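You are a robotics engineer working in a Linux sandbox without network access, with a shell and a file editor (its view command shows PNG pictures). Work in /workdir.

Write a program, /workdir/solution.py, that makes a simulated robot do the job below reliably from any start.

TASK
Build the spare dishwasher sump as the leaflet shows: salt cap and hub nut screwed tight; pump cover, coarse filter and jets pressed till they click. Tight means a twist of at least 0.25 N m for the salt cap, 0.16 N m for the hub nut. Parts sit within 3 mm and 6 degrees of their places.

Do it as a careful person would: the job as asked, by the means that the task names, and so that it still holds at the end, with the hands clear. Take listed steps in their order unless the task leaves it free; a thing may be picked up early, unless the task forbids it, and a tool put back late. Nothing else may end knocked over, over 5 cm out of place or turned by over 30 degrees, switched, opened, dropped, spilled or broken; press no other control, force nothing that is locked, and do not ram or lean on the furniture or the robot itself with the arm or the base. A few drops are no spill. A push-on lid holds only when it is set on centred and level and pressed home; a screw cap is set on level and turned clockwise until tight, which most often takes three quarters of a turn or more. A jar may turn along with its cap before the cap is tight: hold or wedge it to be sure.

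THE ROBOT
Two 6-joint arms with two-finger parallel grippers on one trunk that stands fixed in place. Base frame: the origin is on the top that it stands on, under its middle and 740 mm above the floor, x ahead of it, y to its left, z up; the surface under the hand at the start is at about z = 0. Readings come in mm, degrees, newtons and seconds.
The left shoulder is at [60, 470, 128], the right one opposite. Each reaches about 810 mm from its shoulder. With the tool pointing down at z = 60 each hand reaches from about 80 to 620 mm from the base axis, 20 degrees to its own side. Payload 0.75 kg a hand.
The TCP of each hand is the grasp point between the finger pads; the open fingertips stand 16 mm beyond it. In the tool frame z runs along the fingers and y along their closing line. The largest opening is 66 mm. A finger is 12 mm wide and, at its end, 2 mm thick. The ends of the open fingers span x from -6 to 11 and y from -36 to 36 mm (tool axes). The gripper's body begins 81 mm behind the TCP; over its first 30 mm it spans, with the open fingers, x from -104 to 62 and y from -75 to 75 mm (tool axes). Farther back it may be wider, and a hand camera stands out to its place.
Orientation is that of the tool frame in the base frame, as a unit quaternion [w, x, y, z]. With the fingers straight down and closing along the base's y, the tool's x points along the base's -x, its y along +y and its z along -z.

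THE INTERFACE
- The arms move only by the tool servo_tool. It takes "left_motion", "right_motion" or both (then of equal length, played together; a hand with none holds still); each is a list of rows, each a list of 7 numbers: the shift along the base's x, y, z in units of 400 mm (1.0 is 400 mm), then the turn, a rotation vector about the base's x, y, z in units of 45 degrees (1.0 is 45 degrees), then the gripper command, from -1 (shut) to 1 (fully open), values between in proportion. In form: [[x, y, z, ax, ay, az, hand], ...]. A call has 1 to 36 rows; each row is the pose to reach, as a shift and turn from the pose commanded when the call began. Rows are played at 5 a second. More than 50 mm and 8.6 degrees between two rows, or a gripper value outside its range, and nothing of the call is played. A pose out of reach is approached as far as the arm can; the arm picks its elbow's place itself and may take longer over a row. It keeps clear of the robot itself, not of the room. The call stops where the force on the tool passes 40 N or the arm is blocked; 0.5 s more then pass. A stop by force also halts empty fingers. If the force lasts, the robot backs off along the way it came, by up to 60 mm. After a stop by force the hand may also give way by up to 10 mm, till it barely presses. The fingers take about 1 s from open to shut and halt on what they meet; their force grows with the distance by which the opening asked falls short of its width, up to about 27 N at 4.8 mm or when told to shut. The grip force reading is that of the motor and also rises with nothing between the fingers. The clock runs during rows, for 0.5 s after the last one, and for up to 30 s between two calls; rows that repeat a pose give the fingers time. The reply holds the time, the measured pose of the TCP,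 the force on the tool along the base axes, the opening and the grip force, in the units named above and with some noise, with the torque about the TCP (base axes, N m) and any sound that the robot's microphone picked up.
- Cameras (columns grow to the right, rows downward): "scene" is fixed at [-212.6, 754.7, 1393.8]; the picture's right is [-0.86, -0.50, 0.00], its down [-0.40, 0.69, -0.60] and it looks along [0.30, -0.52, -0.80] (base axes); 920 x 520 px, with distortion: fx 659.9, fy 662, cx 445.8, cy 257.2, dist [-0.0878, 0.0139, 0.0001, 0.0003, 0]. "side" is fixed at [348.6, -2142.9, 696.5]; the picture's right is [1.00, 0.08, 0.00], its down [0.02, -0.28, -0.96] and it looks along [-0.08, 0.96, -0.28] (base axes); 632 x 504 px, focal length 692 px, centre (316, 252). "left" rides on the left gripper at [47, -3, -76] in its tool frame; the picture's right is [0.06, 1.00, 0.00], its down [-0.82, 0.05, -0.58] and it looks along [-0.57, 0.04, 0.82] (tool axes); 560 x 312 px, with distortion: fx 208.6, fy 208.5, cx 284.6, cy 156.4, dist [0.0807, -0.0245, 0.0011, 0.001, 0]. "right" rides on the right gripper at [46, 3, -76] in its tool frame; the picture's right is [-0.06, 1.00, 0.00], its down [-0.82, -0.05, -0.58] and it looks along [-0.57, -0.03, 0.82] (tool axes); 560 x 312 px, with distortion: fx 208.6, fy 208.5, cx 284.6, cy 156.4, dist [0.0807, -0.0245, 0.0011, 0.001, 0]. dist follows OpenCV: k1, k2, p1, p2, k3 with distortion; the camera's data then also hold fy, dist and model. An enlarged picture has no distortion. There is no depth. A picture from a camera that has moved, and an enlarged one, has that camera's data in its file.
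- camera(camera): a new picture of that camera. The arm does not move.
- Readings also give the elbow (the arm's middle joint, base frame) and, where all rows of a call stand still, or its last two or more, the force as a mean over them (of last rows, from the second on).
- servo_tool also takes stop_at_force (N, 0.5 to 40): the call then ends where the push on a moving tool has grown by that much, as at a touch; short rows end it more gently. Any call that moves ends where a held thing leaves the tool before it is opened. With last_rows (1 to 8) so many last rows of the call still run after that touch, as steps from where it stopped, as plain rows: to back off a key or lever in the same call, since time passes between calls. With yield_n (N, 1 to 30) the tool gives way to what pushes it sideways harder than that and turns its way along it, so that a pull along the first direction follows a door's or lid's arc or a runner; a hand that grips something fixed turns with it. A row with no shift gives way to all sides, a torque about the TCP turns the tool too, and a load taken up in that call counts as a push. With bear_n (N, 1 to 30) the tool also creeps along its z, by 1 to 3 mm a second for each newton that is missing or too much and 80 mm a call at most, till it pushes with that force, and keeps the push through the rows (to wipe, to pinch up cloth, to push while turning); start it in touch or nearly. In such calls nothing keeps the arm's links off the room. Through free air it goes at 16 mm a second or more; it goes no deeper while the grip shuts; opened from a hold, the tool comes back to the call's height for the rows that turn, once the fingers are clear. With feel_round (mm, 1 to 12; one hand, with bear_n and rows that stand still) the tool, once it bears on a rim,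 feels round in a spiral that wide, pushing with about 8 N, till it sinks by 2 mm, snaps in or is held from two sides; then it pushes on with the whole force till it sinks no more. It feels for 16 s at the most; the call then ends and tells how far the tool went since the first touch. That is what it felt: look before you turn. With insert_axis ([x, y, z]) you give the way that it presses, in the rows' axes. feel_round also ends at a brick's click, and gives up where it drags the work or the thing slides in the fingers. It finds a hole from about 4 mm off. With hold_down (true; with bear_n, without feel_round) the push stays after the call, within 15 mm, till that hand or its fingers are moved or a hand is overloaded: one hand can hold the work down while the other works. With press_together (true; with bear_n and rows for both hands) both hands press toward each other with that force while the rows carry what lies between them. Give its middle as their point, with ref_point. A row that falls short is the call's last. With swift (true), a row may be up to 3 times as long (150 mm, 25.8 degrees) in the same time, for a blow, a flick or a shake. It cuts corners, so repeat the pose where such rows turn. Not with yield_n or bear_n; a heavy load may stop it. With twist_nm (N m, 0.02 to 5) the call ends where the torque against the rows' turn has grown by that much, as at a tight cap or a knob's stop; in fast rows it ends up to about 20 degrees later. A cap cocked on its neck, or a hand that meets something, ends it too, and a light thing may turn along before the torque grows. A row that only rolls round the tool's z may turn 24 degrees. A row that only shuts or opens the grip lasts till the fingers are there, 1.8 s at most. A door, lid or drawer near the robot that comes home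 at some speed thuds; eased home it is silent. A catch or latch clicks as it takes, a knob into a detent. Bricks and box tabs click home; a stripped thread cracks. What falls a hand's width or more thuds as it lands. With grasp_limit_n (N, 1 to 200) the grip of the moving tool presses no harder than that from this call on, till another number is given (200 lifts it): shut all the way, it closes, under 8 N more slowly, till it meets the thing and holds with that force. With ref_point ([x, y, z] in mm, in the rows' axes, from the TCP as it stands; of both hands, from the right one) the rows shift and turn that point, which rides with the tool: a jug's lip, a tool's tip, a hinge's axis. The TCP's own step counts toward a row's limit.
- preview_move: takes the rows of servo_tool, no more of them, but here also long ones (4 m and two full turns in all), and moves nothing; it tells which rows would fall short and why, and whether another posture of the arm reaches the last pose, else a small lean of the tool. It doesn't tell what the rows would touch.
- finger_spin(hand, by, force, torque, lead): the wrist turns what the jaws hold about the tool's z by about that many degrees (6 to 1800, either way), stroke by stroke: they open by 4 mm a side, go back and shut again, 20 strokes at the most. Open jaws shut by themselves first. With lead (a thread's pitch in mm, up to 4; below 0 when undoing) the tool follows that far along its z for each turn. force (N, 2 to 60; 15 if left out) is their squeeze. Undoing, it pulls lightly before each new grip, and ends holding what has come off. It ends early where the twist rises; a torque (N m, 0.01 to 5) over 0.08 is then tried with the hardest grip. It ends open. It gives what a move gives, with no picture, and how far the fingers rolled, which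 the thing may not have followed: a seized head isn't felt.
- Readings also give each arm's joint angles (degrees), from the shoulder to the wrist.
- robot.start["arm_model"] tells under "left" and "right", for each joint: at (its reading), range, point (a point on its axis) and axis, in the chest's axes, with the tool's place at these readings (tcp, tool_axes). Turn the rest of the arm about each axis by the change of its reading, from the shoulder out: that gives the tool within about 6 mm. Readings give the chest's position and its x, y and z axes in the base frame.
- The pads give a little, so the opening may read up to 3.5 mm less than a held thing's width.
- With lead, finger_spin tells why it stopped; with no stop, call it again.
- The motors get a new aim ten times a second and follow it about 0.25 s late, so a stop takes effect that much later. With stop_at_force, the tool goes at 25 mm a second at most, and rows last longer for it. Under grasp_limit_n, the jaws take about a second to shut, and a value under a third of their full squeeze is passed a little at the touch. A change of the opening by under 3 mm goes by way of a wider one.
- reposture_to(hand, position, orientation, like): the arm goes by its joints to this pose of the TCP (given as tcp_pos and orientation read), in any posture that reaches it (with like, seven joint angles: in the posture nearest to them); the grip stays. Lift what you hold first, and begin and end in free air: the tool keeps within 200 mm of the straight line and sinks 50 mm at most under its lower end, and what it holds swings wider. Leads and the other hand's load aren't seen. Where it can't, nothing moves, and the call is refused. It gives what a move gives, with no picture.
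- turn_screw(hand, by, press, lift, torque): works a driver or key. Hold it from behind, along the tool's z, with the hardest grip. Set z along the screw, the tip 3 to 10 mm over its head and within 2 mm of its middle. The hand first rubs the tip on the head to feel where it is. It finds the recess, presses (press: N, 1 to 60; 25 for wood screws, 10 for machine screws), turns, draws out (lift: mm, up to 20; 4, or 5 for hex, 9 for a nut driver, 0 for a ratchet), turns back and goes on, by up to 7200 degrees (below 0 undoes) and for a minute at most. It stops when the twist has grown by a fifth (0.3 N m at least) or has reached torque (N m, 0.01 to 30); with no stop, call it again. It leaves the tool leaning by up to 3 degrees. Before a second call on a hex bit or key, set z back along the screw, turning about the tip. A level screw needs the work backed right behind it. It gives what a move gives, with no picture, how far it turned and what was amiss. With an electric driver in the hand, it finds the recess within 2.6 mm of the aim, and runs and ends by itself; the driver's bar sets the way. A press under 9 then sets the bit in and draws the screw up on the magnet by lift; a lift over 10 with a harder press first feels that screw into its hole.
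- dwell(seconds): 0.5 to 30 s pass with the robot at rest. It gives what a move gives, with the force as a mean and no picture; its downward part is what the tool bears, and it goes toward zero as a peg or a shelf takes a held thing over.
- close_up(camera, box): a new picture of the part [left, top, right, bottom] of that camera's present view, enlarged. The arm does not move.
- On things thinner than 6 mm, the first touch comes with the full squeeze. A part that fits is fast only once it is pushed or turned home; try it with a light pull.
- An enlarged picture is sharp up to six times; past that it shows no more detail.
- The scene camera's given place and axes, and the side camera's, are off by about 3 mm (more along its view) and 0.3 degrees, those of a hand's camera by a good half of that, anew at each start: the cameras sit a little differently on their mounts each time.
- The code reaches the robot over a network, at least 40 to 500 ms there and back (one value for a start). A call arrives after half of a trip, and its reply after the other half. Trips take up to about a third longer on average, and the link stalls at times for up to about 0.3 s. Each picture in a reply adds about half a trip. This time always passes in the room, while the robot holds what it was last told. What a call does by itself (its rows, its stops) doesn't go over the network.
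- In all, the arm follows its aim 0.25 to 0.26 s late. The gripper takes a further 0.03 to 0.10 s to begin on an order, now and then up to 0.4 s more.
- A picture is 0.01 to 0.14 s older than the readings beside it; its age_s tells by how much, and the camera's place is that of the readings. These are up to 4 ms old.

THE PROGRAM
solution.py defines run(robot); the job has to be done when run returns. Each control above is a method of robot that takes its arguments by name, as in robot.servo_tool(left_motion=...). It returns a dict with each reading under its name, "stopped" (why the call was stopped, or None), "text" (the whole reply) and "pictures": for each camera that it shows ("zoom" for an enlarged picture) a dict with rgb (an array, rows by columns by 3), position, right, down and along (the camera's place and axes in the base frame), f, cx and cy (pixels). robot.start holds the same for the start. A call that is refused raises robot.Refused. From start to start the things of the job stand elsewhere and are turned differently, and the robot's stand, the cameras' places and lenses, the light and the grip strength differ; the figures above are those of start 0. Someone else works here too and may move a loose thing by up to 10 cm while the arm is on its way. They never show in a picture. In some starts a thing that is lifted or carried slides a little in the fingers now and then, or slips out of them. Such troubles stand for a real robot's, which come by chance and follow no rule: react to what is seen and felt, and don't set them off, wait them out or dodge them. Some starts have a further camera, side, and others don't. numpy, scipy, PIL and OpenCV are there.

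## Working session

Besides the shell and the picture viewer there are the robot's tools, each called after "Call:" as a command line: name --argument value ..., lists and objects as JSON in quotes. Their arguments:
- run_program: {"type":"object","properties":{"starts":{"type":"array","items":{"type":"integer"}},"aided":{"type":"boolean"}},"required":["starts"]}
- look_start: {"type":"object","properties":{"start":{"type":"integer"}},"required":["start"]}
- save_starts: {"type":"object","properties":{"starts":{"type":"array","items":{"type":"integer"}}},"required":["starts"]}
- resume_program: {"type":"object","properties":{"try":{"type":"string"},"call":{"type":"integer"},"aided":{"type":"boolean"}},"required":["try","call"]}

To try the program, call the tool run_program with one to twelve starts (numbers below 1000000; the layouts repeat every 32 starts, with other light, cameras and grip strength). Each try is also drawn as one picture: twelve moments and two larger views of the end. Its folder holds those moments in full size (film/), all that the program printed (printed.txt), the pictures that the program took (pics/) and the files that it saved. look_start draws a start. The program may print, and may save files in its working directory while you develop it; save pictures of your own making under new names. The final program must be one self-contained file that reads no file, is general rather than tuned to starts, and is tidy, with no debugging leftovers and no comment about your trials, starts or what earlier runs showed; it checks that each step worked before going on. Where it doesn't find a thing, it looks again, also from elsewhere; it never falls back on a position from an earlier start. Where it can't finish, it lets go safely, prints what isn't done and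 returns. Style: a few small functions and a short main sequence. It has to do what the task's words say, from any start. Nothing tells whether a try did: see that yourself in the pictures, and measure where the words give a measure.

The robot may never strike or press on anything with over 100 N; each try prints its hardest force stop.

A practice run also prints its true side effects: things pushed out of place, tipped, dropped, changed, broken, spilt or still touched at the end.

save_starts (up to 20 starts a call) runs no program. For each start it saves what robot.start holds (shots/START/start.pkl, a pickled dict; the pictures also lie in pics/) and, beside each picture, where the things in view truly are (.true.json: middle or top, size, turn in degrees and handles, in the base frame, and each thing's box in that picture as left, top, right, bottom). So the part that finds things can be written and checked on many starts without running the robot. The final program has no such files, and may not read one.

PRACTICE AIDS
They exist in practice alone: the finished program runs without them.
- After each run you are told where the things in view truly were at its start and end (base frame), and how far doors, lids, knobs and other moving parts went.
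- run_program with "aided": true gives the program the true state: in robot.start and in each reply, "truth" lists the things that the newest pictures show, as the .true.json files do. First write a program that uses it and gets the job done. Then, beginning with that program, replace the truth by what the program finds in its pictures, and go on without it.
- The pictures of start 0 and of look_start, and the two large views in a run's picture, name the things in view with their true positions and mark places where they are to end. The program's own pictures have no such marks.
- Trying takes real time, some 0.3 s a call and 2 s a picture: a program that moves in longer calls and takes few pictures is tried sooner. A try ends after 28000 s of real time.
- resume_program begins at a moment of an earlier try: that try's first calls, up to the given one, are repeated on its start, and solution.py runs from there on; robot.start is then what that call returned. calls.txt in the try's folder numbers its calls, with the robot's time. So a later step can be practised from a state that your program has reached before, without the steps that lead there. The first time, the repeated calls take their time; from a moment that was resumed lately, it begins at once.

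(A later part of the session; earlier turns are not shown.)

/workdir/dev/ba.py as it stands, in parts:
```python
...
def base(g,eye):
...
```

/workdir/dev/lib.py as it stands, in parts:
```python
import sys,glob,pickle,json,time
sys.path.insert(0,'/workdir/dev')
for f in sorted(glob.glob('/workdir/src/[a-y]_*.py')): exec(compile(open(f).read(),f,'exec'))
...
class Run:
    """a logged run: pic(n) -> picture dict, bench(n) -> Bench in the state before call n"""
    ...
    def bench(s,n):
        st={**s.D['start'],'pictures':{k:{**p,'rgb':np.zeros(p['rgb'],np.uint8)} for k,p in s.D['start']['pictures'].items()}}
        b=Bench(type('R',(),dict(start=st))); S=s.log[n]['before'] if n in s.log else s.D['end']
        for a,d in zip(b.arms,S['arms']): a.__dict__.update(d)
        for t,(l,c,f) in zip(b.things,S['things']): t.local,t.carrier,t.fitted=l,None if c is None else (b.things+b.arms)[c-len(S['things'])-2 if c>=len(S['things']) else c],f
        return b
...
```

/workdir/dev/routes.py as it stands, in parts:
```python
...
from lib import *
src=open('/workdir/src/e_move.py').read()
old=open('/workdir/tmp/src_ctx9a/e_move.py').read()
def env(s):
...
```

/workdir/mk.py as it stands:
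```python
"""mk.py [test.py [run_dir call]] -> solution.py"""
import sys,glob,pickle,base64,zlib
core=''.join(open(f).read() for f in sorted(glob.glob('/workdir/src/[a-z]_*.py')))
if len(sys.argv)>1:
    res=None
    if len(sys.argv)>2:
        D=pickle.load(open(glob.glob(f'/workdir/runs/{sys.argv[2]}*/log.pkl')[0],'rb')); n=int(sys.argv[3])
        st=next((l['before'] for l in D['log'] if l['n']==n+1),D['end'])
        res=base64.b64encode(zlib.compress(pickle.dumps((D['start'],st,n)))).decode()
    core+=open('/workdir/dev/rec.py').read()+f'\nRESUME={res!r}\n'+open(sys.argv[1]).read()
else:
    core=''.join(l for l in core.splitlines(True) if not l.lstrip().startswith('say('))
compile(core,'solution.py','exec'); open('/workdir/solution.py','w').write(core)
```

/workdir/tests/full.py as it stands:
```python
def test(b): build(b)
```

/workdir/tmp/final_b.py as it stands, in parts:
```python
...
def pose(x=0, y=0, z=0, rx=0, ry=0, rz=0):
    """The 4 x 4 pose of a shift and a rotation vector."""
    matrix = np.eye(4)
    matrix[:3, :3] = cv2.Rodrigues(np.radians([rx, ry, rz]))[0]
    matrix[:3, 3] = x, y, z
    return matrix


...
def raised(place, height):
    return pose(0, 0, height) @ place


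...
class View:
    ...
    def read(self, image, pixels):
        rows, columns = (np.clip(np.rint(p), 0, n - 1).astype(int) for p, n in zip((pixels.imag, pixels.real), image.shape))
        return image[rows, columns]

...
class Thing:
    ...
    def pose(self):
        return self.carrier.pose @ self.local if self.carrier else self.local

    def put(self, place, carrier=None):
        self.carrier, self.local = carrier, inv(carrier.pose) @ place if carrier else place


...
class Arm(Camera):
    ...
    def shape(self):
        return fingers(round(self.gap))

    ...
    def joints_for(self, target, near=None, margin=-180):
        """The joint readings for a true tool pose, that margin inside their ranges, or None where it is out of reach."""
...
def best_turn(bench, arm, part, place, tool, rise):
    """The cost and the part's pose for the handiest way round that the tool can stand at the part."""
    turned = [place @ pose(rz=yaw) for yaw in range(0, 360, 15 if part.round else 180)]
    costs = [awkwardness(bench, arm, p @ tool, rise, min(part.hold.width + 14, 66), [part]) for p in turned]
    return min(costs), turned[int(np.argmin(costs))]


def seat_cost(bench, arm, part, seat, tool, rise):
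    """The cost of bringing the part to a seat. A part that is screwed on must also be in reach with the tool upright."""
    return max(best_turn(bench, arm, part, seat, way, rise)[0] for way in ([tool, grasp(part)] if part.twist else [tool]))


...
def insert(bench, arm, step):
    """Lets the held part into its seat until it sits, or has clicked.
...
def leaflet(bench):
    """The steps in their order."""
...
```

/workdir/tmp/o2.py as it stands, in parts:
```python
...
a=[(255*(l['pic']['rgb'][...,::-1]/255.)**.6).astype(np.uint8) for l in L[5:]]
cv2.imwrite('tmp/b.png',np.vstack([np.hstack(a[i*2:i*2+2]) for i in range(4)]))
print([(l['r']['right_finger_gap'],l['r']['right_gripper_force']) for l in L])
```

Call:
run_program --starts '[2024,2025,2026,2027,2028,2029,2030,2031,2032,2033]'

```text
start 2024: the program ran to its end; ended at 1656 s after 958 calls; force stops 0; side effects: none; picture: runs/043_start2024/film.png
truly, at the start (base frame, mm): sump base middle [363.0, -95.0, 66.0], turned -93.0 degrees; pump impeller middle [224.0, -280.0, 14.0], turned -102.0 degrees; fine filter middle [234.0, 160.0, 25.0], turned -89.0 degrees; flat sieve middle [362.0, 170.0, 8.0], turned -103.0 degrees; salt seal middle [433.0, -319.0, 4.0], turned -80.0 degrees; thrust ring middle [310.0, -283.0, 5.0], turned -93.0 degrees; spray arm middle [194.0, -88.0, 12.0], turned -75.0 degrees; hub washer middle [358.0, -301.0, 4.0], turned -88.0 degrees; pump cover middle [161.0, -366.0, 14.0], turned -78.0 degrees; coarse filter middle [91.0, 90.0, 32.0], turned -100.0 degrees; salt cap middle [523.0, -386.0, 10.0], turned -75.0 degrees; hub nut middle [457.0, 139.0, 10.0], turned -95.0 degrees; blue jet middle [228.0, -341.0, 8.0], turned -74.0 degrees;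 blue jet middle [231.0, -395.0, 8.0], turned -110.0 degrees; blue jet middle [296.0, -336.0, 8.0], turned -75.0 degrees; blue jet middle [284.0, -391.0, 8.0], turned -87.0 degrees
truly, at the end (base frame, mm): sump base middle [359.0, -97.0, 66.0], turned -95.0 degrees; pump impeller middle [309.0, -168.0, 24.0], turned -61.0 degrees; fine filter middle [348.0, -11.0, 35.0], turned -94.0 degrees; flat sieve middle [349.0, -11.0, 48.0], turned 13.0 degrees; salt seal middle [397.0, -195.0, 44.0], turned -85.0 degrees; spray arm middle [360.0, -97.0, 103.0], turned -95.0 degrees; hub washer middle [360.0, -97.0, 113.0], turned 15.0 degrees; pump cover middle [309.0, -168.0, 47.0], turned -38.0 degrees; coarse filter middle [348.0, -11.0, 46.0], turned 60.0 degrees; salt cap middle [397.0, -195.0, 58.0], turned -50.0 degrees; hub nut middle [360.0, -97.0, 128.0], turned -121.0 degrees; blue jet middle [365.0, -48.0, 115.0], turned -39.0 degrees; blue jet middle [356.0, -147.0, 115.0], turned -71.0 degrees; blue jet middle [353.0, -182.0, 115.0], turned -35.0 degrees; blue jet middle [368.0, -13.0, 115.0], turned 166.0 degrees; orange jet middle [371.0, 22.0, 115.0], turned 128.0 degrees
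Trying again: the fine filter is not where it was.
Trying again: the right hand has no free way to [ 96.  87. 126.].

start 2025: the program ran to its end; ended at 1762 s after 947 calls; force stops 0; side effects: none; picture: runs/043_start2025/film.png
truly, at the start (base frame, mm): sump base middle [386.0, -87.0, 66.0], turned -88.0 degrees; pump impeller middle [165.0, -279.0, 14.0], turned -70.0 degrees; fine filter middle [139.0, 91.0, 25.0], turned -114.0 degrees; flat sieve middle [352.0, 193.0, 8.0], turned -70.0 degrees; salt seal middle [447.0, -329.0, 4.0], turned -91.0 degrees; thrust ring middle [310.0, -280.0, 5.0], turned -99.0 degrees; spray arm middle [247.0, -72.0, 12.0], turned -86.0 degrees; hub washer middle [363.0, -285.0, 4.0], turned -90.0 degrees; pump cover middle [91.0, -282.0, 14.0], turned -77.0 degrees; coarse filter middle [182.0, 213.0, 32.0], turned -72.0 degrees; salt cap middle [464.0, -418.0, 10.0], turned -84.0 degrees; hub nut middle [455.0, 100.0, 10.0], turned -90.0 degrees; blue jet middle [259.0, -250.0, 8.0], turned -87.0 degrees; blue jet middle [253.0, -301.0, 8.0], turned -119.0 degrees; blue jet middle [237.0, -349.0, 8.0], turned -63.0 degrees; blue jet middle [449.0, -269.0, 8.0], turned -104.0 degrees
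truly, at the end (base frame, mm): sump base middle [382.0, -90.0, 66.0], turned -89.0 degrees; pump impeller middle [338.0, -166.0, 24.0], turned -114.0 degrees; fine filter middle [362.0, -5.0, 35.0], turned 66.0 degrees; flat sieve middle [362.0, -5.0, 48.0], turned 35.0 degrees; salt seal middle [429.0, -185.0, 44.0], turned -120.0 degrees; thrust ring middle [383.0, -90.0, 87.0], turned -115.0 degrees; spray arm middle [383.0, -90.0, 103.0], turned -90.0 degrees; hub washer middle [383.0, -90.0, 113.0], turned -152.0 degrees; pump cover middle [339.0, -166.0, 47.0], turned -106.0 degrees; coarse filter middle [362.0, -5.0, 46.0], turned 50.0 degrees; salt cap middle [429.0, -185.0, 58.0], turned -75.0 degrees; hub nut middle [384.0, -90.0, 128.0], turned -94.0 degrees; blue jet middle [384.0, -175.0, 115.0], turned -57.0 degrees; blue jet middle [384.0, -140.0, 115.0], turned -88.0 degrees; blue jet middle [383.0, -40.0, 115.0], turned 160.0 degrees; blue jet middle [383.0, -5.0, 115.0], turned -106.0 degrees

start 2026: the program ran to its end; ended at 1874 s after 970 calls; force stops 0; side effects: none; picture: runs/043_start2026/film.png
truly, at the start (base frame, mm): sump base middle [351.0, -83.0, 66.0], turned -86.0 degrees; pump impeller middle [210.0, -275.0, 14.0], turned -67.0 degrees; fine filter middle [197.0, 139.0, 25.0], turned -90.0 degrees; flat sieve middle [337.0, 183.0, 8.0], turned -107.0 degrees; salt seal middle [436.0, -293.0, 4.0], turned -79.0 degrees; thrust ring middle [291.0, -288.0, 5.0], turned -84.0 degrees; spray arm middle [189.0, -67.0, 12.0], turned -94.0 degrees; hub washer middle [368.0, -280.0, 4.0], turned -88.0 degrees; pump cover middle [130.0, -265.0, 14.0], turned -101.0 degrees; coarse filter middle [109.0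, 136.0, 32.0], turned -56.0 degrees; salt cap middle [510.0, -384.0, 10.0], turned -56.0 degrees; hub nut middle [439.0, 145.0, 10.0], turned -102.0 degrees; blue jet middle [267.0, -334.0, 8.0], turned -104.0 degrees; blue jet middle [377.0, -420.0, 8.0], turned -94.0 degrees; blue jet middle [439.0, -356.0, 8.0], turned -82.0 degrees; blue jet middle [303.0, -414.0, 8.0], turned -82.0 degrees
truly, at the end (base frame, mm): sump base middle [348.0, -89.0, 66.0], turned -87.0 degrees; pump impeller middle [308.0, -166.0, 24.0], turned -109.0 degrees; fine filter middle [324.0, -4.0, 35.0], turned -85.0 degrees; flat sieve middle [323.0, -4.0, 48.0], turned -118.0 degrees; salt seal middle [400.0, -181.0, 44.0], turned -90.0 degrees; thrust ring middle [349.0, -89.0, 87.0], turned -80.0 degrees; spray arm middle [349.0, -89.0, 103.0], turned -85.0 degrees; hub washer middle [349.0, -89.0, 113.0], turned -100.0 degrees; pump cover middle [308.0, -166.0, 47.0], turned -114.0 degrees; coarse filter middle [324.0, -4.0, 46.0], turned -38.0 degrees; salt cap middle [399.0, -181.0, 58.0], turned -44.0 degrees; hub nut middle [349.0, -89.0, 128.0], turned -152.0 degrees; blue jet middle [353.0, -139.0, 115.0], turned -54.0 degrees; blue jet middle [345.0, -39.0, 115.0], turned -61.0 degrees; blue jet middle [342.0, -4.0, 115.0], turned -153.0 degrees; blue jet middle [356.0, -174.0, 115.0], turned -18.0 degrees
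Trying again: the pump cover is not where it was.
Trying again: the right hand has no free way to [346.  25. 156.].
Trying again: the right hand has no free way to [346.  25. 156.].

start 2027: the program ran to its end; ended at 1624 s after 952 calls; force stops 0; side effects: none; picture: runs/043_start2027/film.png
truly, at the start (base frame, mm): sump base middle [382.0, -80.0, 66.0], turned -88.0 degrees; pump impeller middle [200.0, -279.0, 14.0], turned -67.0 degrees; fine filter middle [231.0, 125.0, 25.0], turned -73.0 degrees; flat sieve middle [360.0, 145.0, 8.0], turned -94.0 degrees; salt seal middle [433.0, -292.0, 4.0], turned -90.0 degrees; thrust ring middle [282.0, -283.0, 5.0], turned -76.0 degrees; spray arm middle [221.0, -100.0, 12.0], turned -100.0 degrees; hub washer middle [357.0, -296.0, 4.0], turned -92.0 degrees; pump cover middle [168.0, -361.0, 14.0], turned -110.0 degrees; coarse filter middle [111.0, 86.0, 32.0], turned -96.0 degrees; salt cap middle [460.0, -412.0, 10.0], turned -100.0 degrees; hub nut middle [452.0, 137.0, 10.0], turned -70.0 degrees; blue jet middle [238.0, -359.0, 8.0], turned -93.0 degrees; blue jet middle [270.0, -402.0, 8.0], turned -63.0 degrees; blue jet middle [325.0, -350.0, 8.0], turned -84.0 degrees; blue jet middle [284.0, -328.0, 8.0], turned -77.0 degrees
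truly, at the end (base frame, mm): sump base middle [380.0, -82.0, 66.0], turned -89.0 degrees; pump impeller middle [337.0, -158.0, 24.0], turned -96.0 degrees; fine filter middle [359.0, 3.0, 35.0], turned -76.0 degrees; flat sieve middle [360.0, 3.0, 48.0], turned -109.0 degrees; salt seal middle [427.0, -176.0, 44.0], turned -90.0 degrees; thrust ring middle [381.0, -82.0, 87.0], turned -91.0 degrees; spray arm middle [381.0, -83.0, 103.0], turned -90.0 degrees; hub washer middle [381.0, -83.0, 113.0], turned -154.0 degrees; pump cover middle [337.0, -158.0, 47.0], turned -109.0 degrees; coarse filter middle [359.0, 3.0, 46.0], turned -6.0 degrees; salt cap middle [427.0, -176.0, 58.0], turned -75.0 degrees; hub nut middle [381.0, -82.0, 128.0], turned -106.0 degrees; blue jet middle [382.0, -133.0, 115.0], turned -39.0 degrees; blue jet middle [381.0, -33.0, 115.0], turned 177.0 degrees; blue jet middle [382.0, -168.0, 115.0], turned -27.0 degrees; blue jet middle [381.0, 2.0, 115.0], turned 159.0 degrees
Trying again: the blue jet did not go home.

start 2028: the program ran to its end; ended at 1536 s after 980 calls; force stops 0; side effects: none; picture: runs/043_start2028/film.png
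truly, at the start (base frame, mm): sump base middle [347.0, -94.0, 66.0], turned -94.0 degrees; pump impeller middle [129.0, -240.0, 14.0], turned -123.0 degrees; fine filter middle [218.0, 147.0, 25.0], turned -122.0 degrees; flat sieve middle [340.0, 209.0, 8.0], turned -71.0 degrees; salt seal middle [438.0, -329.0, 4.0], turned -96.0 degrees; thrust ring middle [308.0, -289.0, 5.0], turned -83.0 degrees; spray arm middle [203.0, -104.0, 12.0], turned -90.0 degrees; hub washer middle [366.0, -292.0, 4.0], turned -88.0 degrees; pump cover middle [209.0, -357.0, 14.0], turned -75.0 degrees; coarse filter middle [202.0, 236.0, 32.0], turned -73.0 degrees; salt cap middle [531.0, -373.0, 10.0], turned -79.0 degrees; hub nut middle [379.0, 109.0, 10.0], turned -98.0 degrees; blue jet middle [230.0, -283.0, 8.0], turned -99.0 degrees; blue jet middle [269.0, -412.0, 8.0], turned -68.0 degrees; blue jet middle [416.0, -272.0, 8.0], turned -106.0 degrees; blue jet middle [454.0, -411.0, 8.0], turned -61.0 degrees
truly, at the end (base frame, mm): sump base middle [341.0, -100.0, 66.0], turned -95.0 degrees; pump impeller middle [289.0, -171.0, 24.0], turned -114.0 degrees; fine filter middle [330.0, -15.0, 35.0], turned -128.0 degrees; flat sieve middle [331.0, -14.0, 48.0], turned -93.0 degrees; salt seal middle [377.0, -198.0, 44.0], turned -42.0 degrees; thrust ring middle [342.0, -100.0, 87.0], turned -69.0 degrees; spray arm middle [343.0, -100.0, 103.0], turned -96.0 degrees; hub washer middle [342.0, -100.0, 113.0], turned 70.0 degrees; pump cover middle [289.0, -170.0, 47.0], turned -50.0 degrees; coarse filter middle [330.0, -15.0, 46.0], turned 116.0 degrees; salt cap middle [377.0, -199.0, 58.0], turned -150.0 degrees; hub nut middle [342.0, -100.0, 128.0], turned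 -106.0 degrees; blue jet middle [334.0, -185.0, 115.0], turned -90.0 degrees; blue jet middle [347.0, -50.0, 115.0], turned -14.0 degrees; blue jet middle [351.0, -16.0, 115.0], turned -102.0 degrees; blue jet middle [338.0, -150.0, 115.0], turned -4.0 degrees

start 2029: the program ran to its end; ended at 1373 s after 924 calls; force stops 0; side effects: none; picture: runs/043_start2029/film.png
truly, at the start (base frame, mm): sump base middle [375.0, -81.0, 66.0], turned -93.0 degrees; pump impeller middle [90.0, -148.0, 14.0], turned -105.0 degrees; fine filter middle [200.0, 139.0, 25.0], turned -96.0 degrees; flat sieve middle [339.0, 197.0, 8.0], turned -67.0 degrees; salt seal middle [441.0, -304.0, 4.0], turned -94.0 degrees; thrust ring middle [308.0, -279.0, 5.0], turned -96.0 degrees; spray arm middle [182.0, -69.0, 12.0], turned -76.0 degrees; hub washer middle [379.0, -289.0, 4.0], turned -87.0 degrees; pump cover middle [143.0, -251.0, 14.0], turned -90.0 degrees; coarse filter middle [126.0, 180.0, 32.0], turned -81.0 degrees; salt cap middle [442.0, -398.0, 10.0], turned -71.0 degrees; hub nut middle [455.0, 102.0, 10.0], turned -92.0 degrees; blue jet middle [246.0, -327.0, 8.0], turned -91.0 degrees; blue jet middle [191.0, -319.0, 8.0], turned -85.0 degrees; blue jet middle [284.0, -370.0, 8.0], turned -114.0 degrees; blue jet middle [317.0, -411.0, 8.0], turned -92.0 degrees
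truly, at the end (base frame, mm): sump base middle [371.0, -86.0, 66.0], turned -94.0 degrees; pump impeller middle [321.0, -157.0, 24.0], turned -109.0 degrees; fine filter middle [358.0, 0.0, 35.0], turned 50.0 degrees; flat sieve middle [358.0, 0.0, 48.0], turned -161.0 degrees; salt seal middle [409.0, -184.0, 44.0], turned -108.0 degrees; thrust ring middle [372.0, -86.0, 87.0], turned -89.0 degrees; spray arm middle [372.0, -87.0, 103.0], turned -95.0 degrees; hub washer middle [372.0, -87.0, 113.0], turned -95.0 degrees; pump cover middle [320.0, -158.0, 47.0], turned -111.0 degrees; coarse filter middle [358.0, 0.0, 46.0], turned 94.0 degrees; salt cap middle [408.0, -184.0, 58.0], turned -53.0 degrees; hub nut middle [372.0, -86.0, 128.0], turned -88.0 degrees; blue jet middle [376.0, -37.0, 115.0], turned 145.0 degrees; blue jet middle [365.0, -172.0, 115.0], turned -61.0 degrees; blue jet middle [368.0, -137.0, 115.0], turned -101.0 degrees; blue jet middle [379.0, -2.0, 115.0], turned 141.0 degrees

start 2030: the program ran to its end; ended at 1499 s after 971 calls; force stops 0; side effects: none; picture: runs/043_start2030/film.png
truly, at the start (base frame, mm): sump base middle [374.0, -88.0, 66.0], turned -93.0 degrees; pump impeller middle [216.0, -323.0, 14.0], turned -113.0 degrees; fine filter middle [175.0, 116.0, 25.0], turned -77.0 degrees; flat sieve middle [340.0, 202.0, 8.0], turned -88.0 degrees; salt seal middle [445.0, -290.0, 4.0], turned -90.0 degrees; thrust ring middle [313.0, -286.0, 5.0], turned -110.0 degrees; spray arm middle [158.0, -69.0, 12.0], turned -81.0 degrees; hub washer middle [381.0, -286.0, 4.0], turned -89.0 degrees; pump cover middle [95.0, -309.0, 14.0], turned -100.0 degrees; coarse filter middle [149.0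, 194.0, 32.0], turned -75.0 degrees; salt cap middle [455.0, -375.0, 10.0], turned -74.0 degrees; hub nut middle [381.0, 102.0, 10.0], turned -92.0 degrees; blue jet middle [164.0, -252.0, 8.0], turned -108.0 degrees; blue jet middle [202.0, -401.0, 8.0], turned -68.0 degrees; blue jet middle [305.0, -346.0, 8.0], turned -93.0 degrees; blue jet middle [319.0, -433.0, 8.0], turned -114.0 degrees
truly, at the end (base frame, mm): sump base middle [368.0, -95.0, 66.0], turned -95.0 degrees; pump impeller middle [317.0, -166.0, 24.0], turned -73.0 degrees; fine filter middle [356.0, -9.0, 35.0], turned 71.0 degrees; flat sieve middle [356.0, -9.0, 48.0], turned 177.0 degrees; salt seal middle [404.0, -193.0, 44.0], turned -5.0 degrees; thrust ring middle [369.0, -96.0, 87.0], turned -99.0 degrees; spray arm middle [369.0, -96.0, 103.0], turned -95.0 degrees; hub washer middle [369.0, -96.0, 113.0], turned 85.0 degrees; pump cover middle [317.0, -166.0, 47.0], turned -120.0 degrees; coarse filter middle [356.0, -9.0, 46.0], turned 130.0 degrees; salt cap middle [405.0, -194.0, 58.0], turned -41.0 degrees; hub nut middle [369.0, -95.0, 128.0], turned -57.0 degrees; blue jet middle [374.0, -46.0, 115.0], turned -98.0 degrees; blue jet middle [361.0, -180.0, 115.0], turned -29.0 degrees; blue jet middle [377.0, -11.0, 115.0], turned 143.0 degrees; blue jet middle [364.0, -145.0, 115.0], turned -60.0 degrees
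Trying again: the hub nut is not where it was.

start 2031: the program ran to its end; ended at 1613 s after 950 calls; force stops 0; side effects: none; picture: runs/043_start2031/film.png
truly, at the start (base frame, mm): sump base middle [343.0, -80.0, 66.0], turned -92.0 degrees; pump impeller middle [218.0, -280.0, 14.0], turned -88.0 degrees; fine filter middle [277.0, 133.0, 25.0], turned -106.0 degrees; flat sieve middle [409.0, 204.0, 8.0], turned -77.0 degrees; salt seal middle [437.0, -331.0, 4.0], turned -89.0 degrees; thrust ring middle [301.0, -291.0, 5.0], turned -86.0 degrees; spray arm middle [158.0, -97.0, 12.0], turned -97.0 degrees; hub washer middle [368.0, -285.0, 4.0], turned -64.0 degrees; pump cover middle [185.0, -349.0, 14.0], turned -98.0 degrees; coarse filter middle [175.0, 199.0, 32.0], turned -112.0 degrees; salt cap middle [525.0, -349.0, 10.0], turned -92.0 degrees; hub nut middle [433.0, 103.0, 10.0], turned -92.0 degrees; blue jet middle [246.0, -357.0, 8.0], turned -68.0 degrees; blue jet middle [342.0, -443.0, 8.0], turned -67.0 degrees; blue jet middle [424.0, -265.0, 8.0], turned -79.0 degrees; blue jet middle [325.0, -361.0, 8.0], turned -75.0 degrees
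truly, at the end (base frame, mm): sump base middle [340.0, -83.0, 66.0], turned -92.0 degrees; pump impeller middle [292.0, -156.0, 24.0], turned -61.0 degrees; fine filter middle [325.0, 2.0, 35.0], turned -108.0 degrees; flat sieve middle [324.0, 1.0, 48.0], turned -109.0 degrees; salt seal middle [381.0, -179.0, 44.0], turned -91.0 degrees; thrust ring middle [341.0, -84.0, 87.0], turned -71.0 degrees; spray arm middle [341.0, -83.0, 103.0], turned -92.0 degrees; pump cover middle [292.0, -156.0, 47.0], turned -86.0 degrees; coarse filter middle [325.0, 2.0, 46.0], turned -9.0 degrees; salt cap middle [381.0, -180.0, 58.0], turned -150.0 degrees; hub nut middle [341.0, -83.0, 128.0], turned -89.0 degrees; blue jet middle [339.0, -133.0, 115.0], turned -27.0 degrees; blue jet middle [345.0, 2.0, 115.0], turned -160.0 degrees; blue jet middle [337.0, -168.0, 115.0], turned -96.0 degrees; blue jet middle [343.0, -33.0, 115.0], turned -50.0 degrees; orange jet middle [336.0, -203.0, 115.0], turned -67.0 degrees

start 2032: the program ran to its end; ended at 1471 s after 974 calls; force stops 0; side effects: none; picture: runs/043_start2032/film.png
truly, at the start (base frame, mm): sump base middle [351.0, -86.0, 66.0], turned -84.0 degrees; pump impeller middle [218.0, -291.0, 14.0], turned -95.0 degrees; fine filter middle [168.0, 114.0, 25.0], turned -107.0 degrees; flat sieve middle [334.0, 176.0, 8.0], turned -98.0 degrees; salt seal middle [445.0, -290.0, 4.0], turned -90.0 degrees; thrust ring middle [299.0, -290.0, 5.0], turned -87.0 degrees; spray arm middle [171.0, -83.0, 12.0], turned -97.0 degrees; hub washer middle [377.0, -285.0, 4.0], turned -84.0 degrees; pump cover middle [114.0, -328.0, 14.0], turned -94.0 degrees; coarse filter middle [196.0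, 198.0, 32.0], turned -83.0 degrees; salt cap middle [451.0, -378.0, 10.0], turned -90.0 degrees; hub nut middle [458.0, 129.0, 10.0], turned -92.0 degrees; blue jet middle [258.0, -346.0, 8.0], turned -87.0 degrees; blue jet middle [174.0, -344.0, 8.0], turned -88.0 degrees; blue jet middle [304.0, -341.0, 8.0], turned -103.0 degrees; blue jet middle [333.0, -425.0, 8.0], turned -120.0 degrees
truly, at the end (base frame, mm): sump base middle [349.0, -88.0, 66.0], turned -84.0 degrees; pump impeller middle [313.0, -167.0, 24.0], turned -119.0 degrees; fine filter middle [321.0, -5.0, 35.0], turned -88.0 degrees; flat sieve middle [321.0, -5.0, 48.0], turned -109.0 degrees; salt seal middle [404.0, -177.0, 44.0], turned -9.0 degrees; thrust ring middle [351.0, -88.0, 87.0], turned -96.0 degrees; spray arm middle [351.0, -88.0, 103.0], turned -85.0 degrees; hub washer middle [351.0, -88.0, 113.0], turned 13.0 degrees; pump cover middle [312.0, -167.0, 47.0], turned -148.0 degrees; coarse filter middle [321.0, -5.0, 46.0], turned -77.0 degrees; salt cap middle [404.0, -178.0, 58.0], turned -75.0 degrees; hub nut middle [350.0, -88.0, 128.0], turned -39.0 degrees; blue jet middle [343.0, -3.0, 115.0], turned 152.0 degrees; blue jet middle [346.0, -38.0, 115.0], turned -64.0 degrees; blue jet middle [359.0, -173.0, 115.0], turned -70.0 degrees; blue jet middle [356.0, -138.0, 115.0], turned -57.0 degrees

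start 2033: the program ran to its end; ended at 1389 s after 910 calls; force stops 0; side effects: none; picture: runs/043_start2033/film.png
truly, at the start (base frame, mm): sump base middle [333.0, -97.0, 66.0], turned -88.0 degrees; pump impeller middle [214.0, -284.0, 14.0], turned -77.0 degrees; fine filter middle [184.0, 96.0, 25.0], turned -78.0 degrees; flat sieve middle [331.0, 139.0, 8.0], turned -83.0 degrees; salt seal middle [445.0, -290.0, 4.0], turned -90.0 degrees; thrust ring middle [317.0, -300.0, 5.0], turned -89.0 degrees; spray arm middle [165.0, -106.0, 12.0], turned -90.0 degrees; hub washer middle [370.0, -290.0, 4.0], turned -84.0 degrees; pump cover middle [138.0, -306.0, 14.0], turned -67.0 degrees; coarse filter middle [216.0, 195.0, 32.0], turned -112.0 degrees; salt cap middle [451.0, -409.0, 10.0], turned -113.0 degrees; hub nut middle [426.0, 89.0, 10.0], turned -54.0 degrees; blue jet middle [225.0, -345.0, 8.0], turned -81.0 degrees; blue jet middle [266.0, -368.0, 8.0], turned -68.0 degrees; blue jet middle [336.0, -349.0, 8.0], turned -97.0 degrees; blue jet middle [273.0, -282.0, 8.0], turned -91.0 degrees
truly, at the end (base frame, mm): sump base middle [330.0, -100.0, 66.0], turned -89.0 degrees; pump impeller middle [287.0, -176.0, 24.0], turned -106.0 degrees; fine filter middle [310.0, -17.0, 35.0], turned -58.0 degrees; flat sieve middle [310.0, -17.0, 48.0], turned -96.0 degrees; salt seal middle [377.0, -195.0, 44.0], turned -28.0 degrees; thrust ring middle [332.0, -100.0, 87.0], turned -57.0 degrees; spray arm middle [332.0, -101.0, 103.0], turned -88.0 degrees; hub washer middle [332.0, -101.0, 113.0], turned 70.0 degrees; pump cover middle [287.0, -176.0, 47.0], turned -79.0 degrees; coarse filter middle [310.0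, -17.0, 46.0], turned 99.0 degrees; salt cap middle [377.0, -194.0, 58.0], turned -86.0 degrees; hub nut middle [332.0, -100.0, 128.0], turned -57.0 degrees; blue jet middle [330.0, -51.0, 115.0], turned -51.0 degrees; blue jet middle [333.0, -151.0, 115.0], turned -4.0 degrees; blue jet middle [334.0, -186.0, 115.0], turned -52.0 degrees; blue jet middle [329.0, -16.0, 115.0], turned -104.0 degrees
```

```bash
cd /workdir && python3 - <<'E'
import cv2,glob,numpy as np
ims=[]
for s in range(2024,2034):
    F=sorted(glob.glob(f'runs/043_start{s}/pics/*_right.png'),key=lambda f:int(f.split('/')[-1].split('_')[0]))
    im=cv2.imread(F[-1]); cv2.putText(im,str(s),(5,25),0,.9,(0,255,255),2); ims.append(im)
ims+=[ims[0]*0]*2
cv2.imwrite('tmp/a.png',np.vstack([np.hstack(ims[i:i+3]) for i in range(0,12,3)]))
E
ls runs/043_start2024/film
```

```text
00_0s.png
01_72s.png
02_133s.png
03_190s.png
04_271s.png
05_378s.png
06_578s.png
07_794s.png
08_979s.png
09_1153s.png
10_1421s.png
11_1656s.png
```

View /workdir/tmp/a.png

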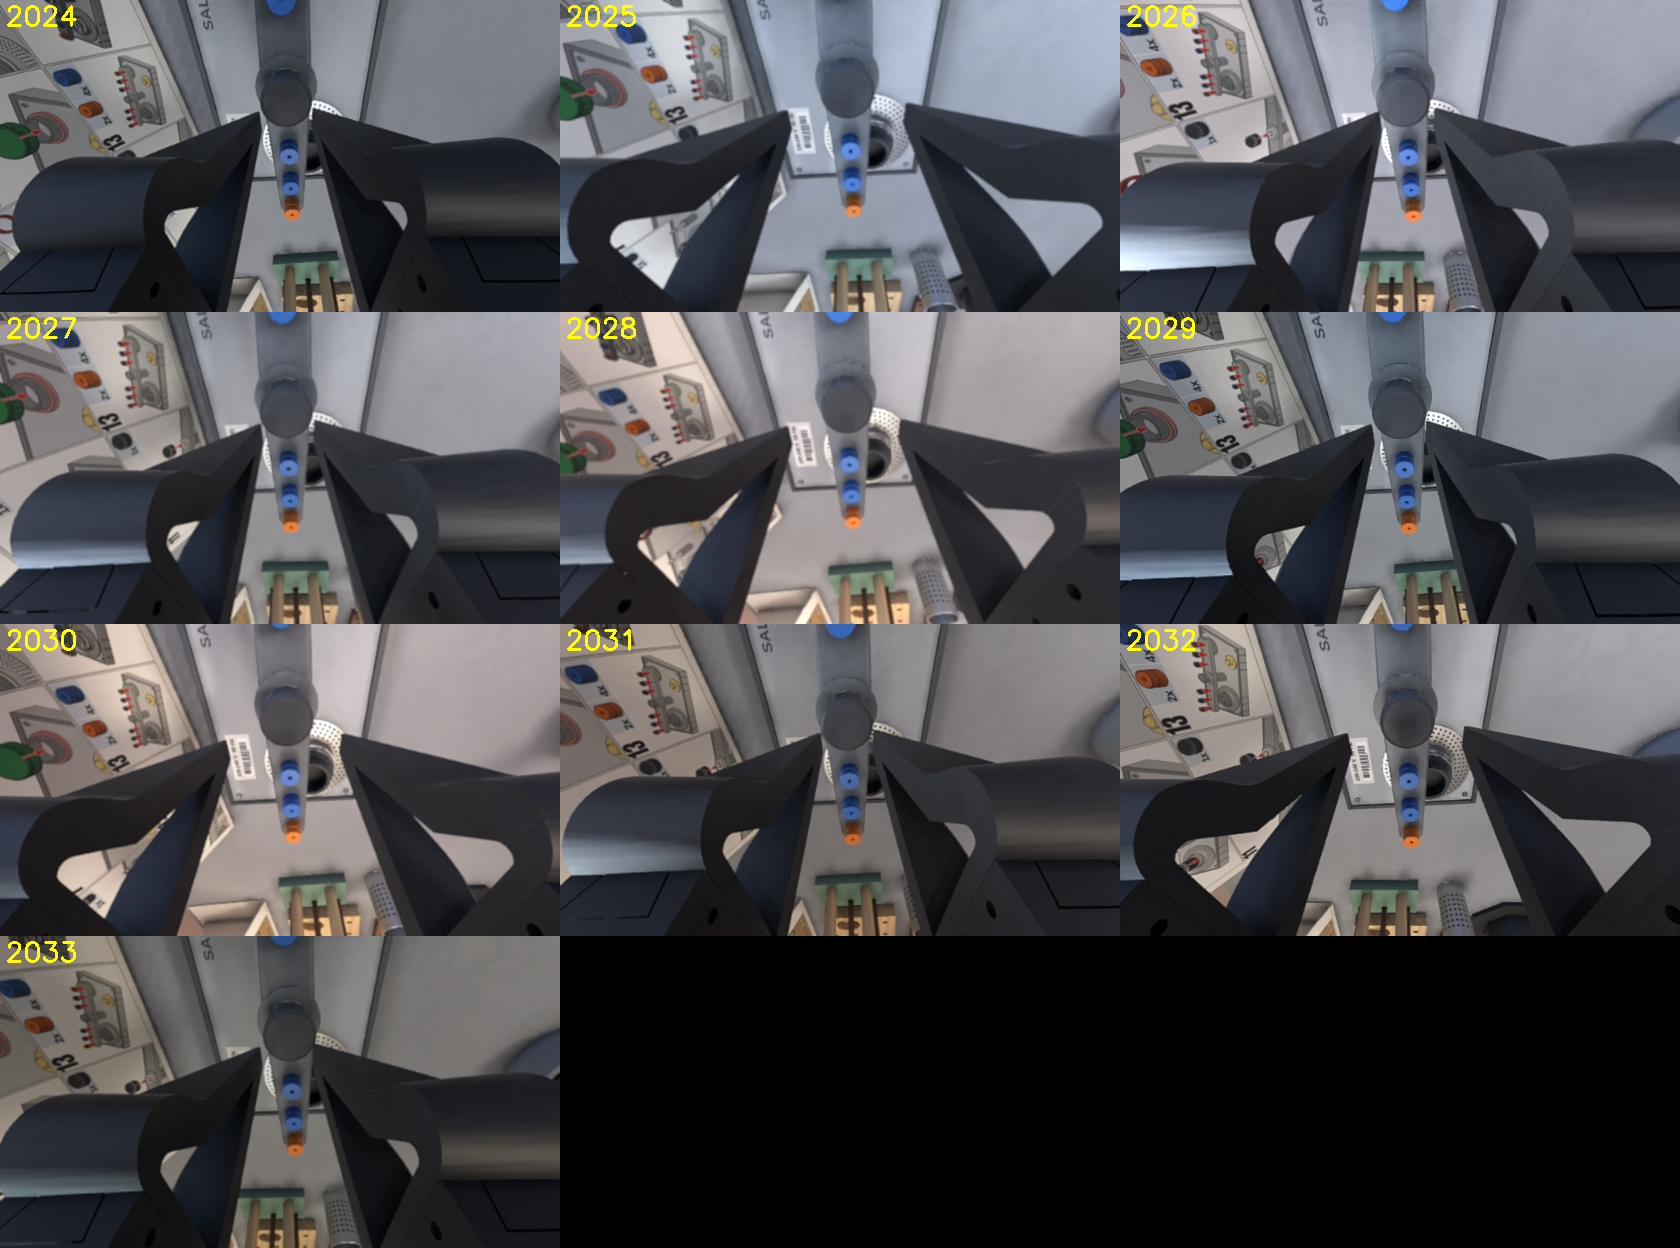

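```bash
cd /workdir && python3 - <<'E'
import cv2,glob,numpy as np,json
ims=[]
for s in range(2024,2034):
    f=sorted(glob.glob(f'runs/043_start{s}/film/*.png'))[-1]; im=cv2.imread(f)
    hsv=cv2.cvtColor(im,cv2.COLOR_BGR2HSV); m=((hsv[...,0]>98)&(hsv[...,0]<118)&(hsv[...,1]>150)&(hsv[...,2]>120))
    ys,xs=np.nonzero(m); cx,cy=int(np.median(xs)),int(np.median(ys)); r=im.shape[1]//11
    c=cv2.resize(im[max(0,cy-r):cy+r,max(0,cx-r):cx+r],(400,400),interpolation=cv2.INTER_CUBIC); cv2.putText(c,str(s),(5,25),0,.9,(0,255,255),2); ims.append(c)
cv2.imwrite('tmp/a.png',np.vstack([np.hstack(ims[i:i+5]) for i in (0,5)]))
# pictures in which ring / washer were confirmed
def zooms(s): return sorted(glob.glob(f'runs/043_start{s}/pics/*_zoom.png'),key=lambda f:int(f.split('/')[-1].split('_')[0]))
rows=[]
for s,lo,hi in (2024,26,44),(2031,30,48):
    Z=zooms(s); print(len(Z))
    for f in Z[lo+8:hi+14]:
        im=cv2.resize(cv2.imread(f),(240,134)); cv2.putText(im,f'{s} '+f.split('/')[-1][:4],(2,14),0,.5,(0,255,255),1); rows.append(im)
cv2.imwrite('tmp/b.png',np.vstack([np.hstack(rows[i:i+8]) for i in range(0,48,8)]))
E
```

```text
97
99
```

View /workdir/tmp/a.png

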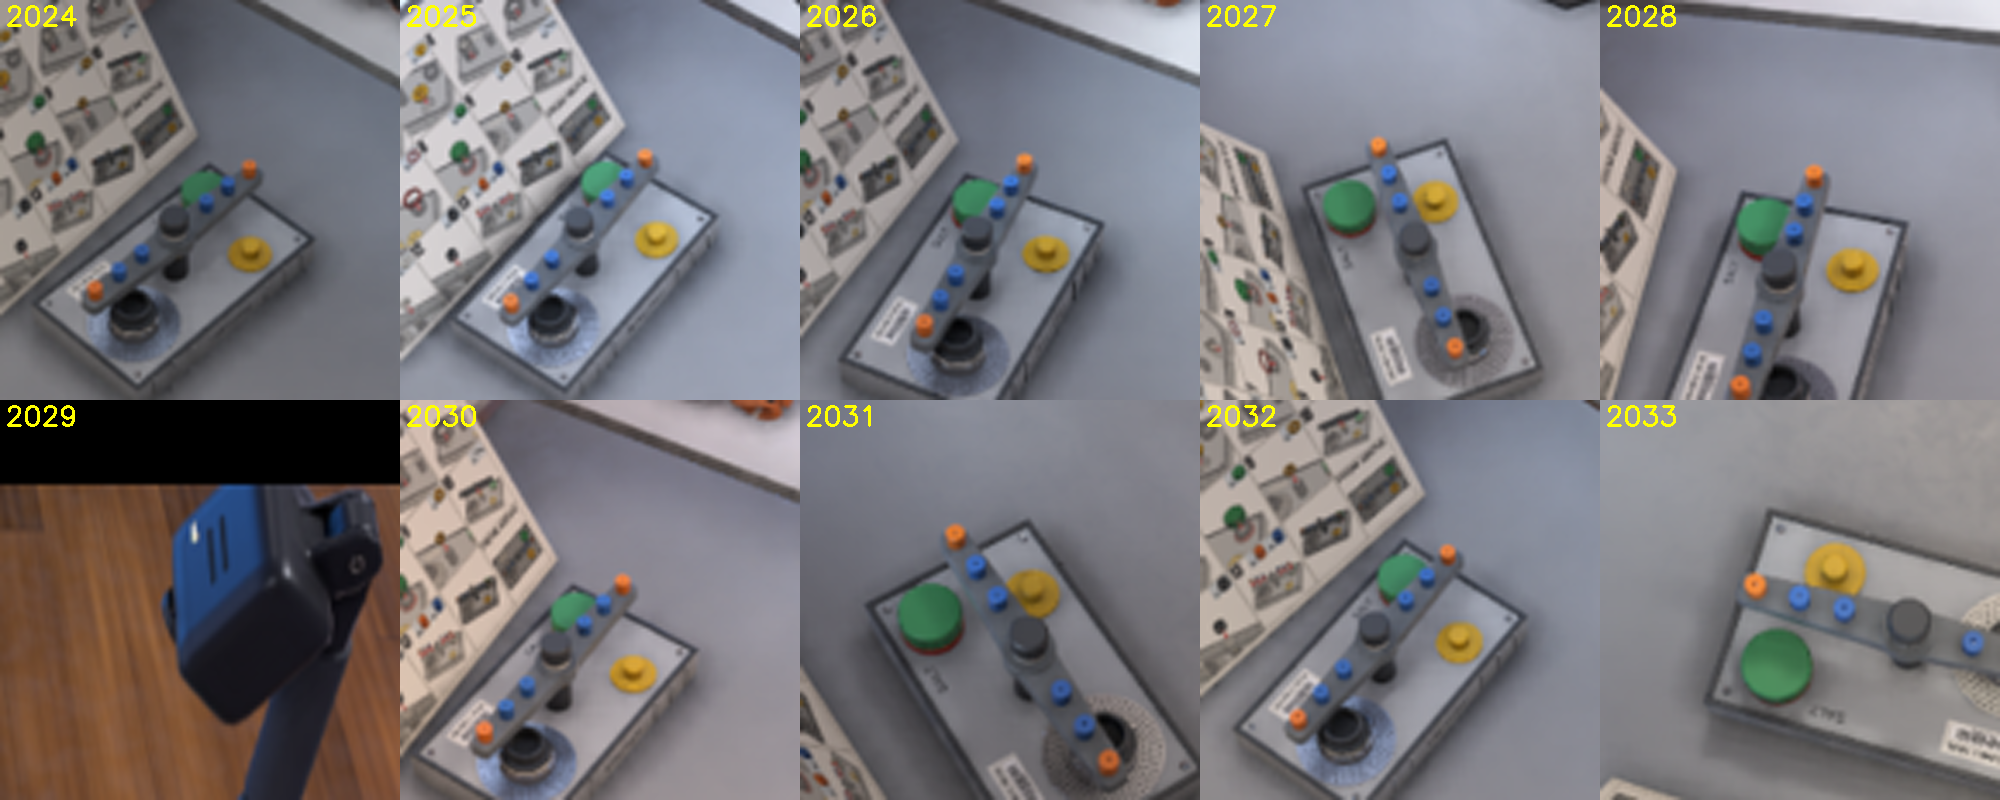

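View /workdir/tmp/b.png

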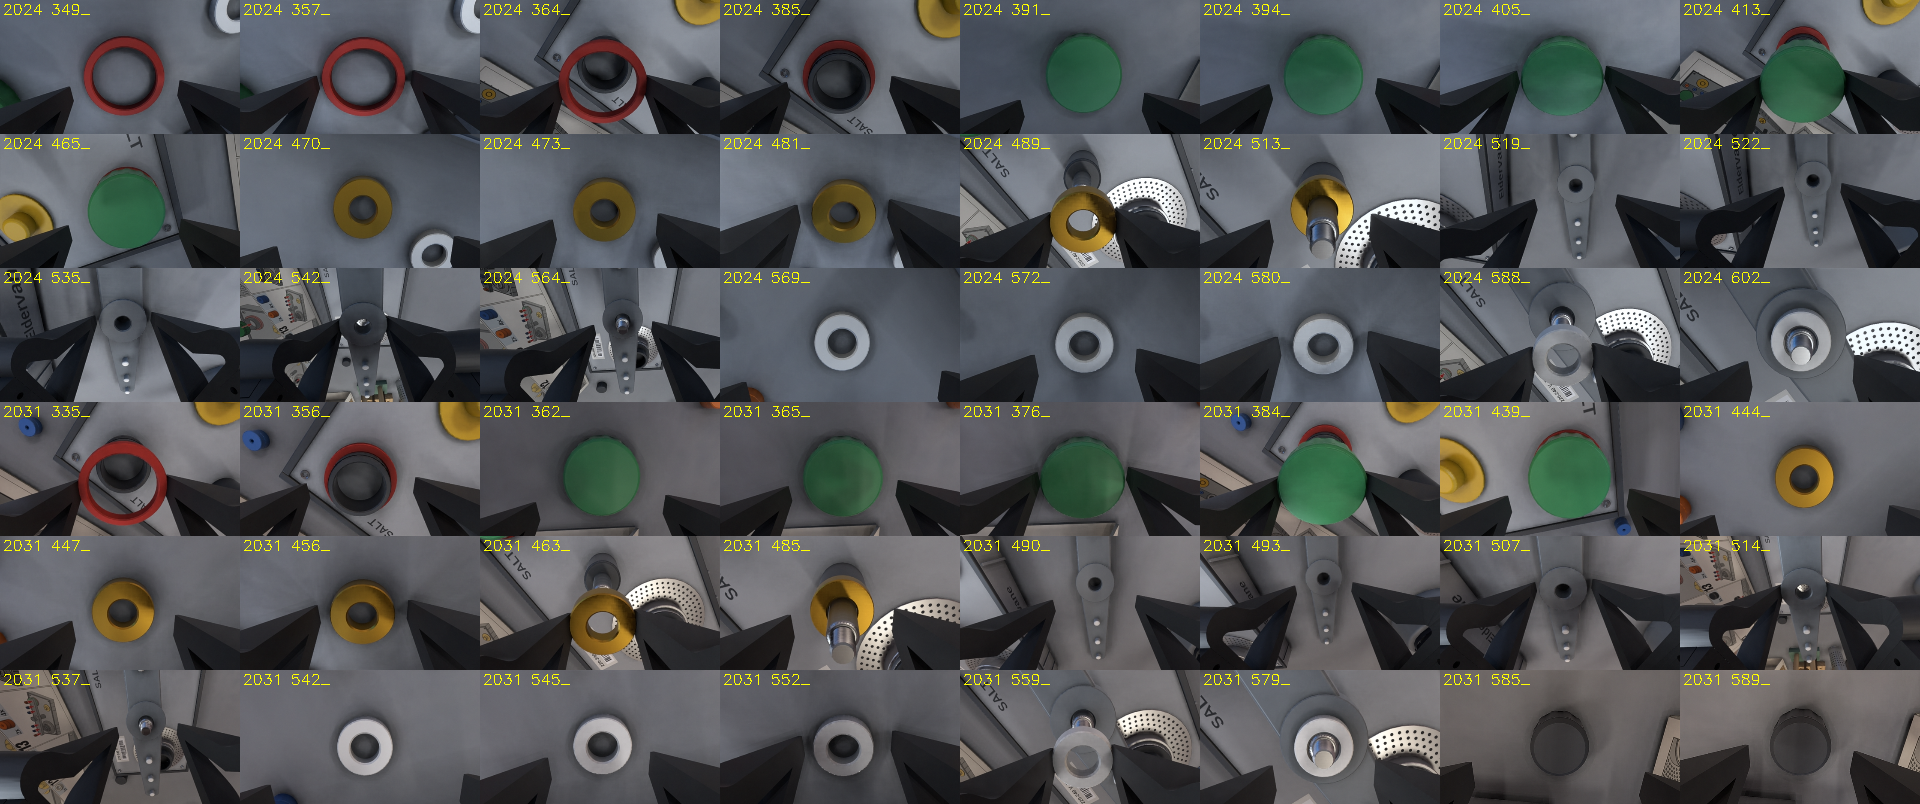

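```bash
cd /workdir && python3 mk.py tests/full.py && python3 - <<'E'
import cv2,glob
im=cv2.imread(sorted(glob.glob('runs/043_start2029/film/*.png'))[-1]); cv2.imwrite('tmp/a.png',im)
E
```

```text
(no output)
```

View /workdir/tmp/a.png

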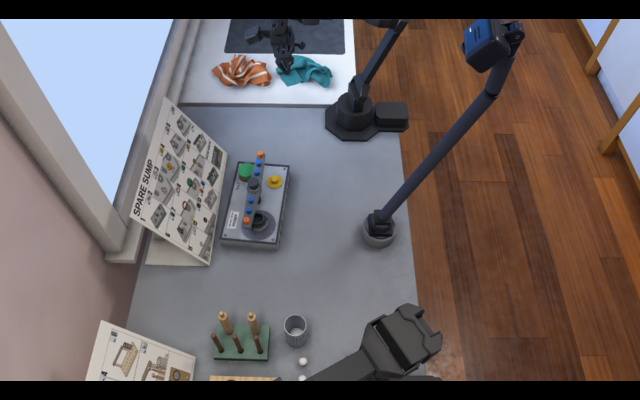

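Call:
resume_program --try "043_start2026" --call 0

```text
refused: call: 1 to 970 in that try
```

```bash
cd /workdir && cat > dev/routes2.py <<'E'
import sys; sys.path.insert(0,'/workdir/dev')
from lib import *
src=open('/workdir/src/e_move.py').read()
old=open('/workdir/tmp/src_ctx9a/e_move.py').read()
def env(s):
    g=dict(globals()); exec(s,g); return g
G=[env(old),env(src)]
for run in sys.argv[1:]:
    R=Run(run); L=R.D['log']
    ns=[l['n'] for l in L if 'line_up' in l['stack'] and 'travel' in l['stack']]
    n=ns[-1]
    while n-1 in ns: n-=1
    for dx,dy in (0,0),(15,10),(25,20),(35,30),(-15,15),(45,40):
        res=[]
        for g in G:
            b=R.bench(n); step=leaflet(b)[-1]; part=step.part; a=part.carrier
            if a not in b.arms: break
            b.base.put(pose(dx,dy)@b.base.pose)
            cost=seat_cost(b,a,part,step.seat,inv(part.local),step.rise)
            turn = inv(step.seat) @ best_turn(b, a, part, step.seat, inv(part.local), step.rise)[1]
            over = raised(step.seat @ turn @ inv(part.local), step.rise); T=pose(*-18*over[:2,0])@over
            legs=[]; a.go=lambda t,step=35: legs.append(t[:3,3].round().astype(int).tolist())
            try: g['travel'](b,a,T)
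            except Trouble as e: legs='none'
            res.append(legs)
        if res: print(run,a.name,dx,dy,round(cost),T[:3,3].round(),a.joints.round(),a.joints_for(T) is not None and a.joints_for(T).round(),res[0] if res[0]==res[1] else res,flush=True)
E
(python3 dev/routes2.py 032_start2000 032_start2002 032_start2004 > tmp/r1.txt) & python3 dev/routes2.py 032_start2001 032_start2005 032_start2007 > tmp/r2.txt; wait; cat tmp/r1.txt tmp/r2.txt | cut -c1-260
```

```text
032_start2000 right 0 0 53 [338.  -5. 156.] [  6.  11. 113.   2.  69.   6.] [ 57.  34.  55.   8.  82. 141.] [[379, -438, 201], [338, -5, 201], [338, -5, 156]]
032_start2000 right 15 10 54 [346.   5. 156.] [  6.  11. 113.   2.  69.   6.] [ 58.  36.  52.   5.  82. 157.] [[379, -438, 201], [346, 5, 201], [346, 5, 156]]
032_start2000 right 25 20 63 [356.  15. 156.] [  6.  11. 113.   2.  69.   6.] [ 57.  40.  44.   5.  85. 157.] [[379, -438, 201], [351, 6, 201], [356, 15, 156]]
032_start2001 right 0 0 52 [330.  -6. 157.] [ 10.   8. 118.  -1.  67.   5.] [ 59.  32.  58.   4.  80. 142.] [[355, -424, 202], [330, -6, 202], [330, -6, 157]]
032_start2001 right 15 10 53 [345.   4. 157.] [ 10.   8. 118.  -1.  67.   5.] [ 58.  36.  50.   4.  84. 142.] [[355, -424, 202], [345, 4, 202], [345, 4, 157]]
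032_start2001 right 25 20 57 [349.  15. 157.] [ 10.   8. 118.  -1.  67.   5.] [ 59.  38.  47.   1.  83. 158.] [[355, -424, 202], [349, 15, 202], [349, 15, 157]]
032_start2001 right 35 30 88 [359.  25. 157.] [ 10.   8. 118.  -1.  67.   5.] [ 59.  43.  38.   1.  87. 158.] [[355, -424, 202], [353, 15, 202], [359, 25, 157]]
032_start2001 right -15 15 52 [315.   9. 157.] [ 10.   8. 118.  -1.  67.   5.] [ 61.  33.  56.   3.  81. 145.] [[355, -424, 202], [315, 9, 202], [315, 9, 157]]Traceback (most recent call last):
  File "/workdir/dev/routes2.py", line 26, in <module>
    if res: print(run,a.name,dx,dy,round(cost),T[:3,3].round(),a.joints.round(),a.joints_for(T) is not None and a.joints_for(T).round(),res[0] if res[0]==res[1] else res,flush=True)
                                   ~~~~~^^^^^^
OverflowError: cannot convert float infinity to integer
Traceback (most recent call last):
  File "/workdir/dev/routes2.py", line 26, in <module>
    if res: print(run,a.name,dx,dy,round(cost),T[:3,3].round(),a.joints.round(),a.joints_for(T) is not None and a.joints_for(T).round(),res[0] if res[0]==res[1] else res,flush=True)
                                   ~~~~~^^^^^^
OverflowError: cannot convert float infinity to integer
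```

Call:
save_starts --starts '[2026]'

```text
shots/2026: start.pkl, pics/000_scene.true.json, pics/000_right.true.json, pics/000_left.true.json, pics/000_side.true.json
```

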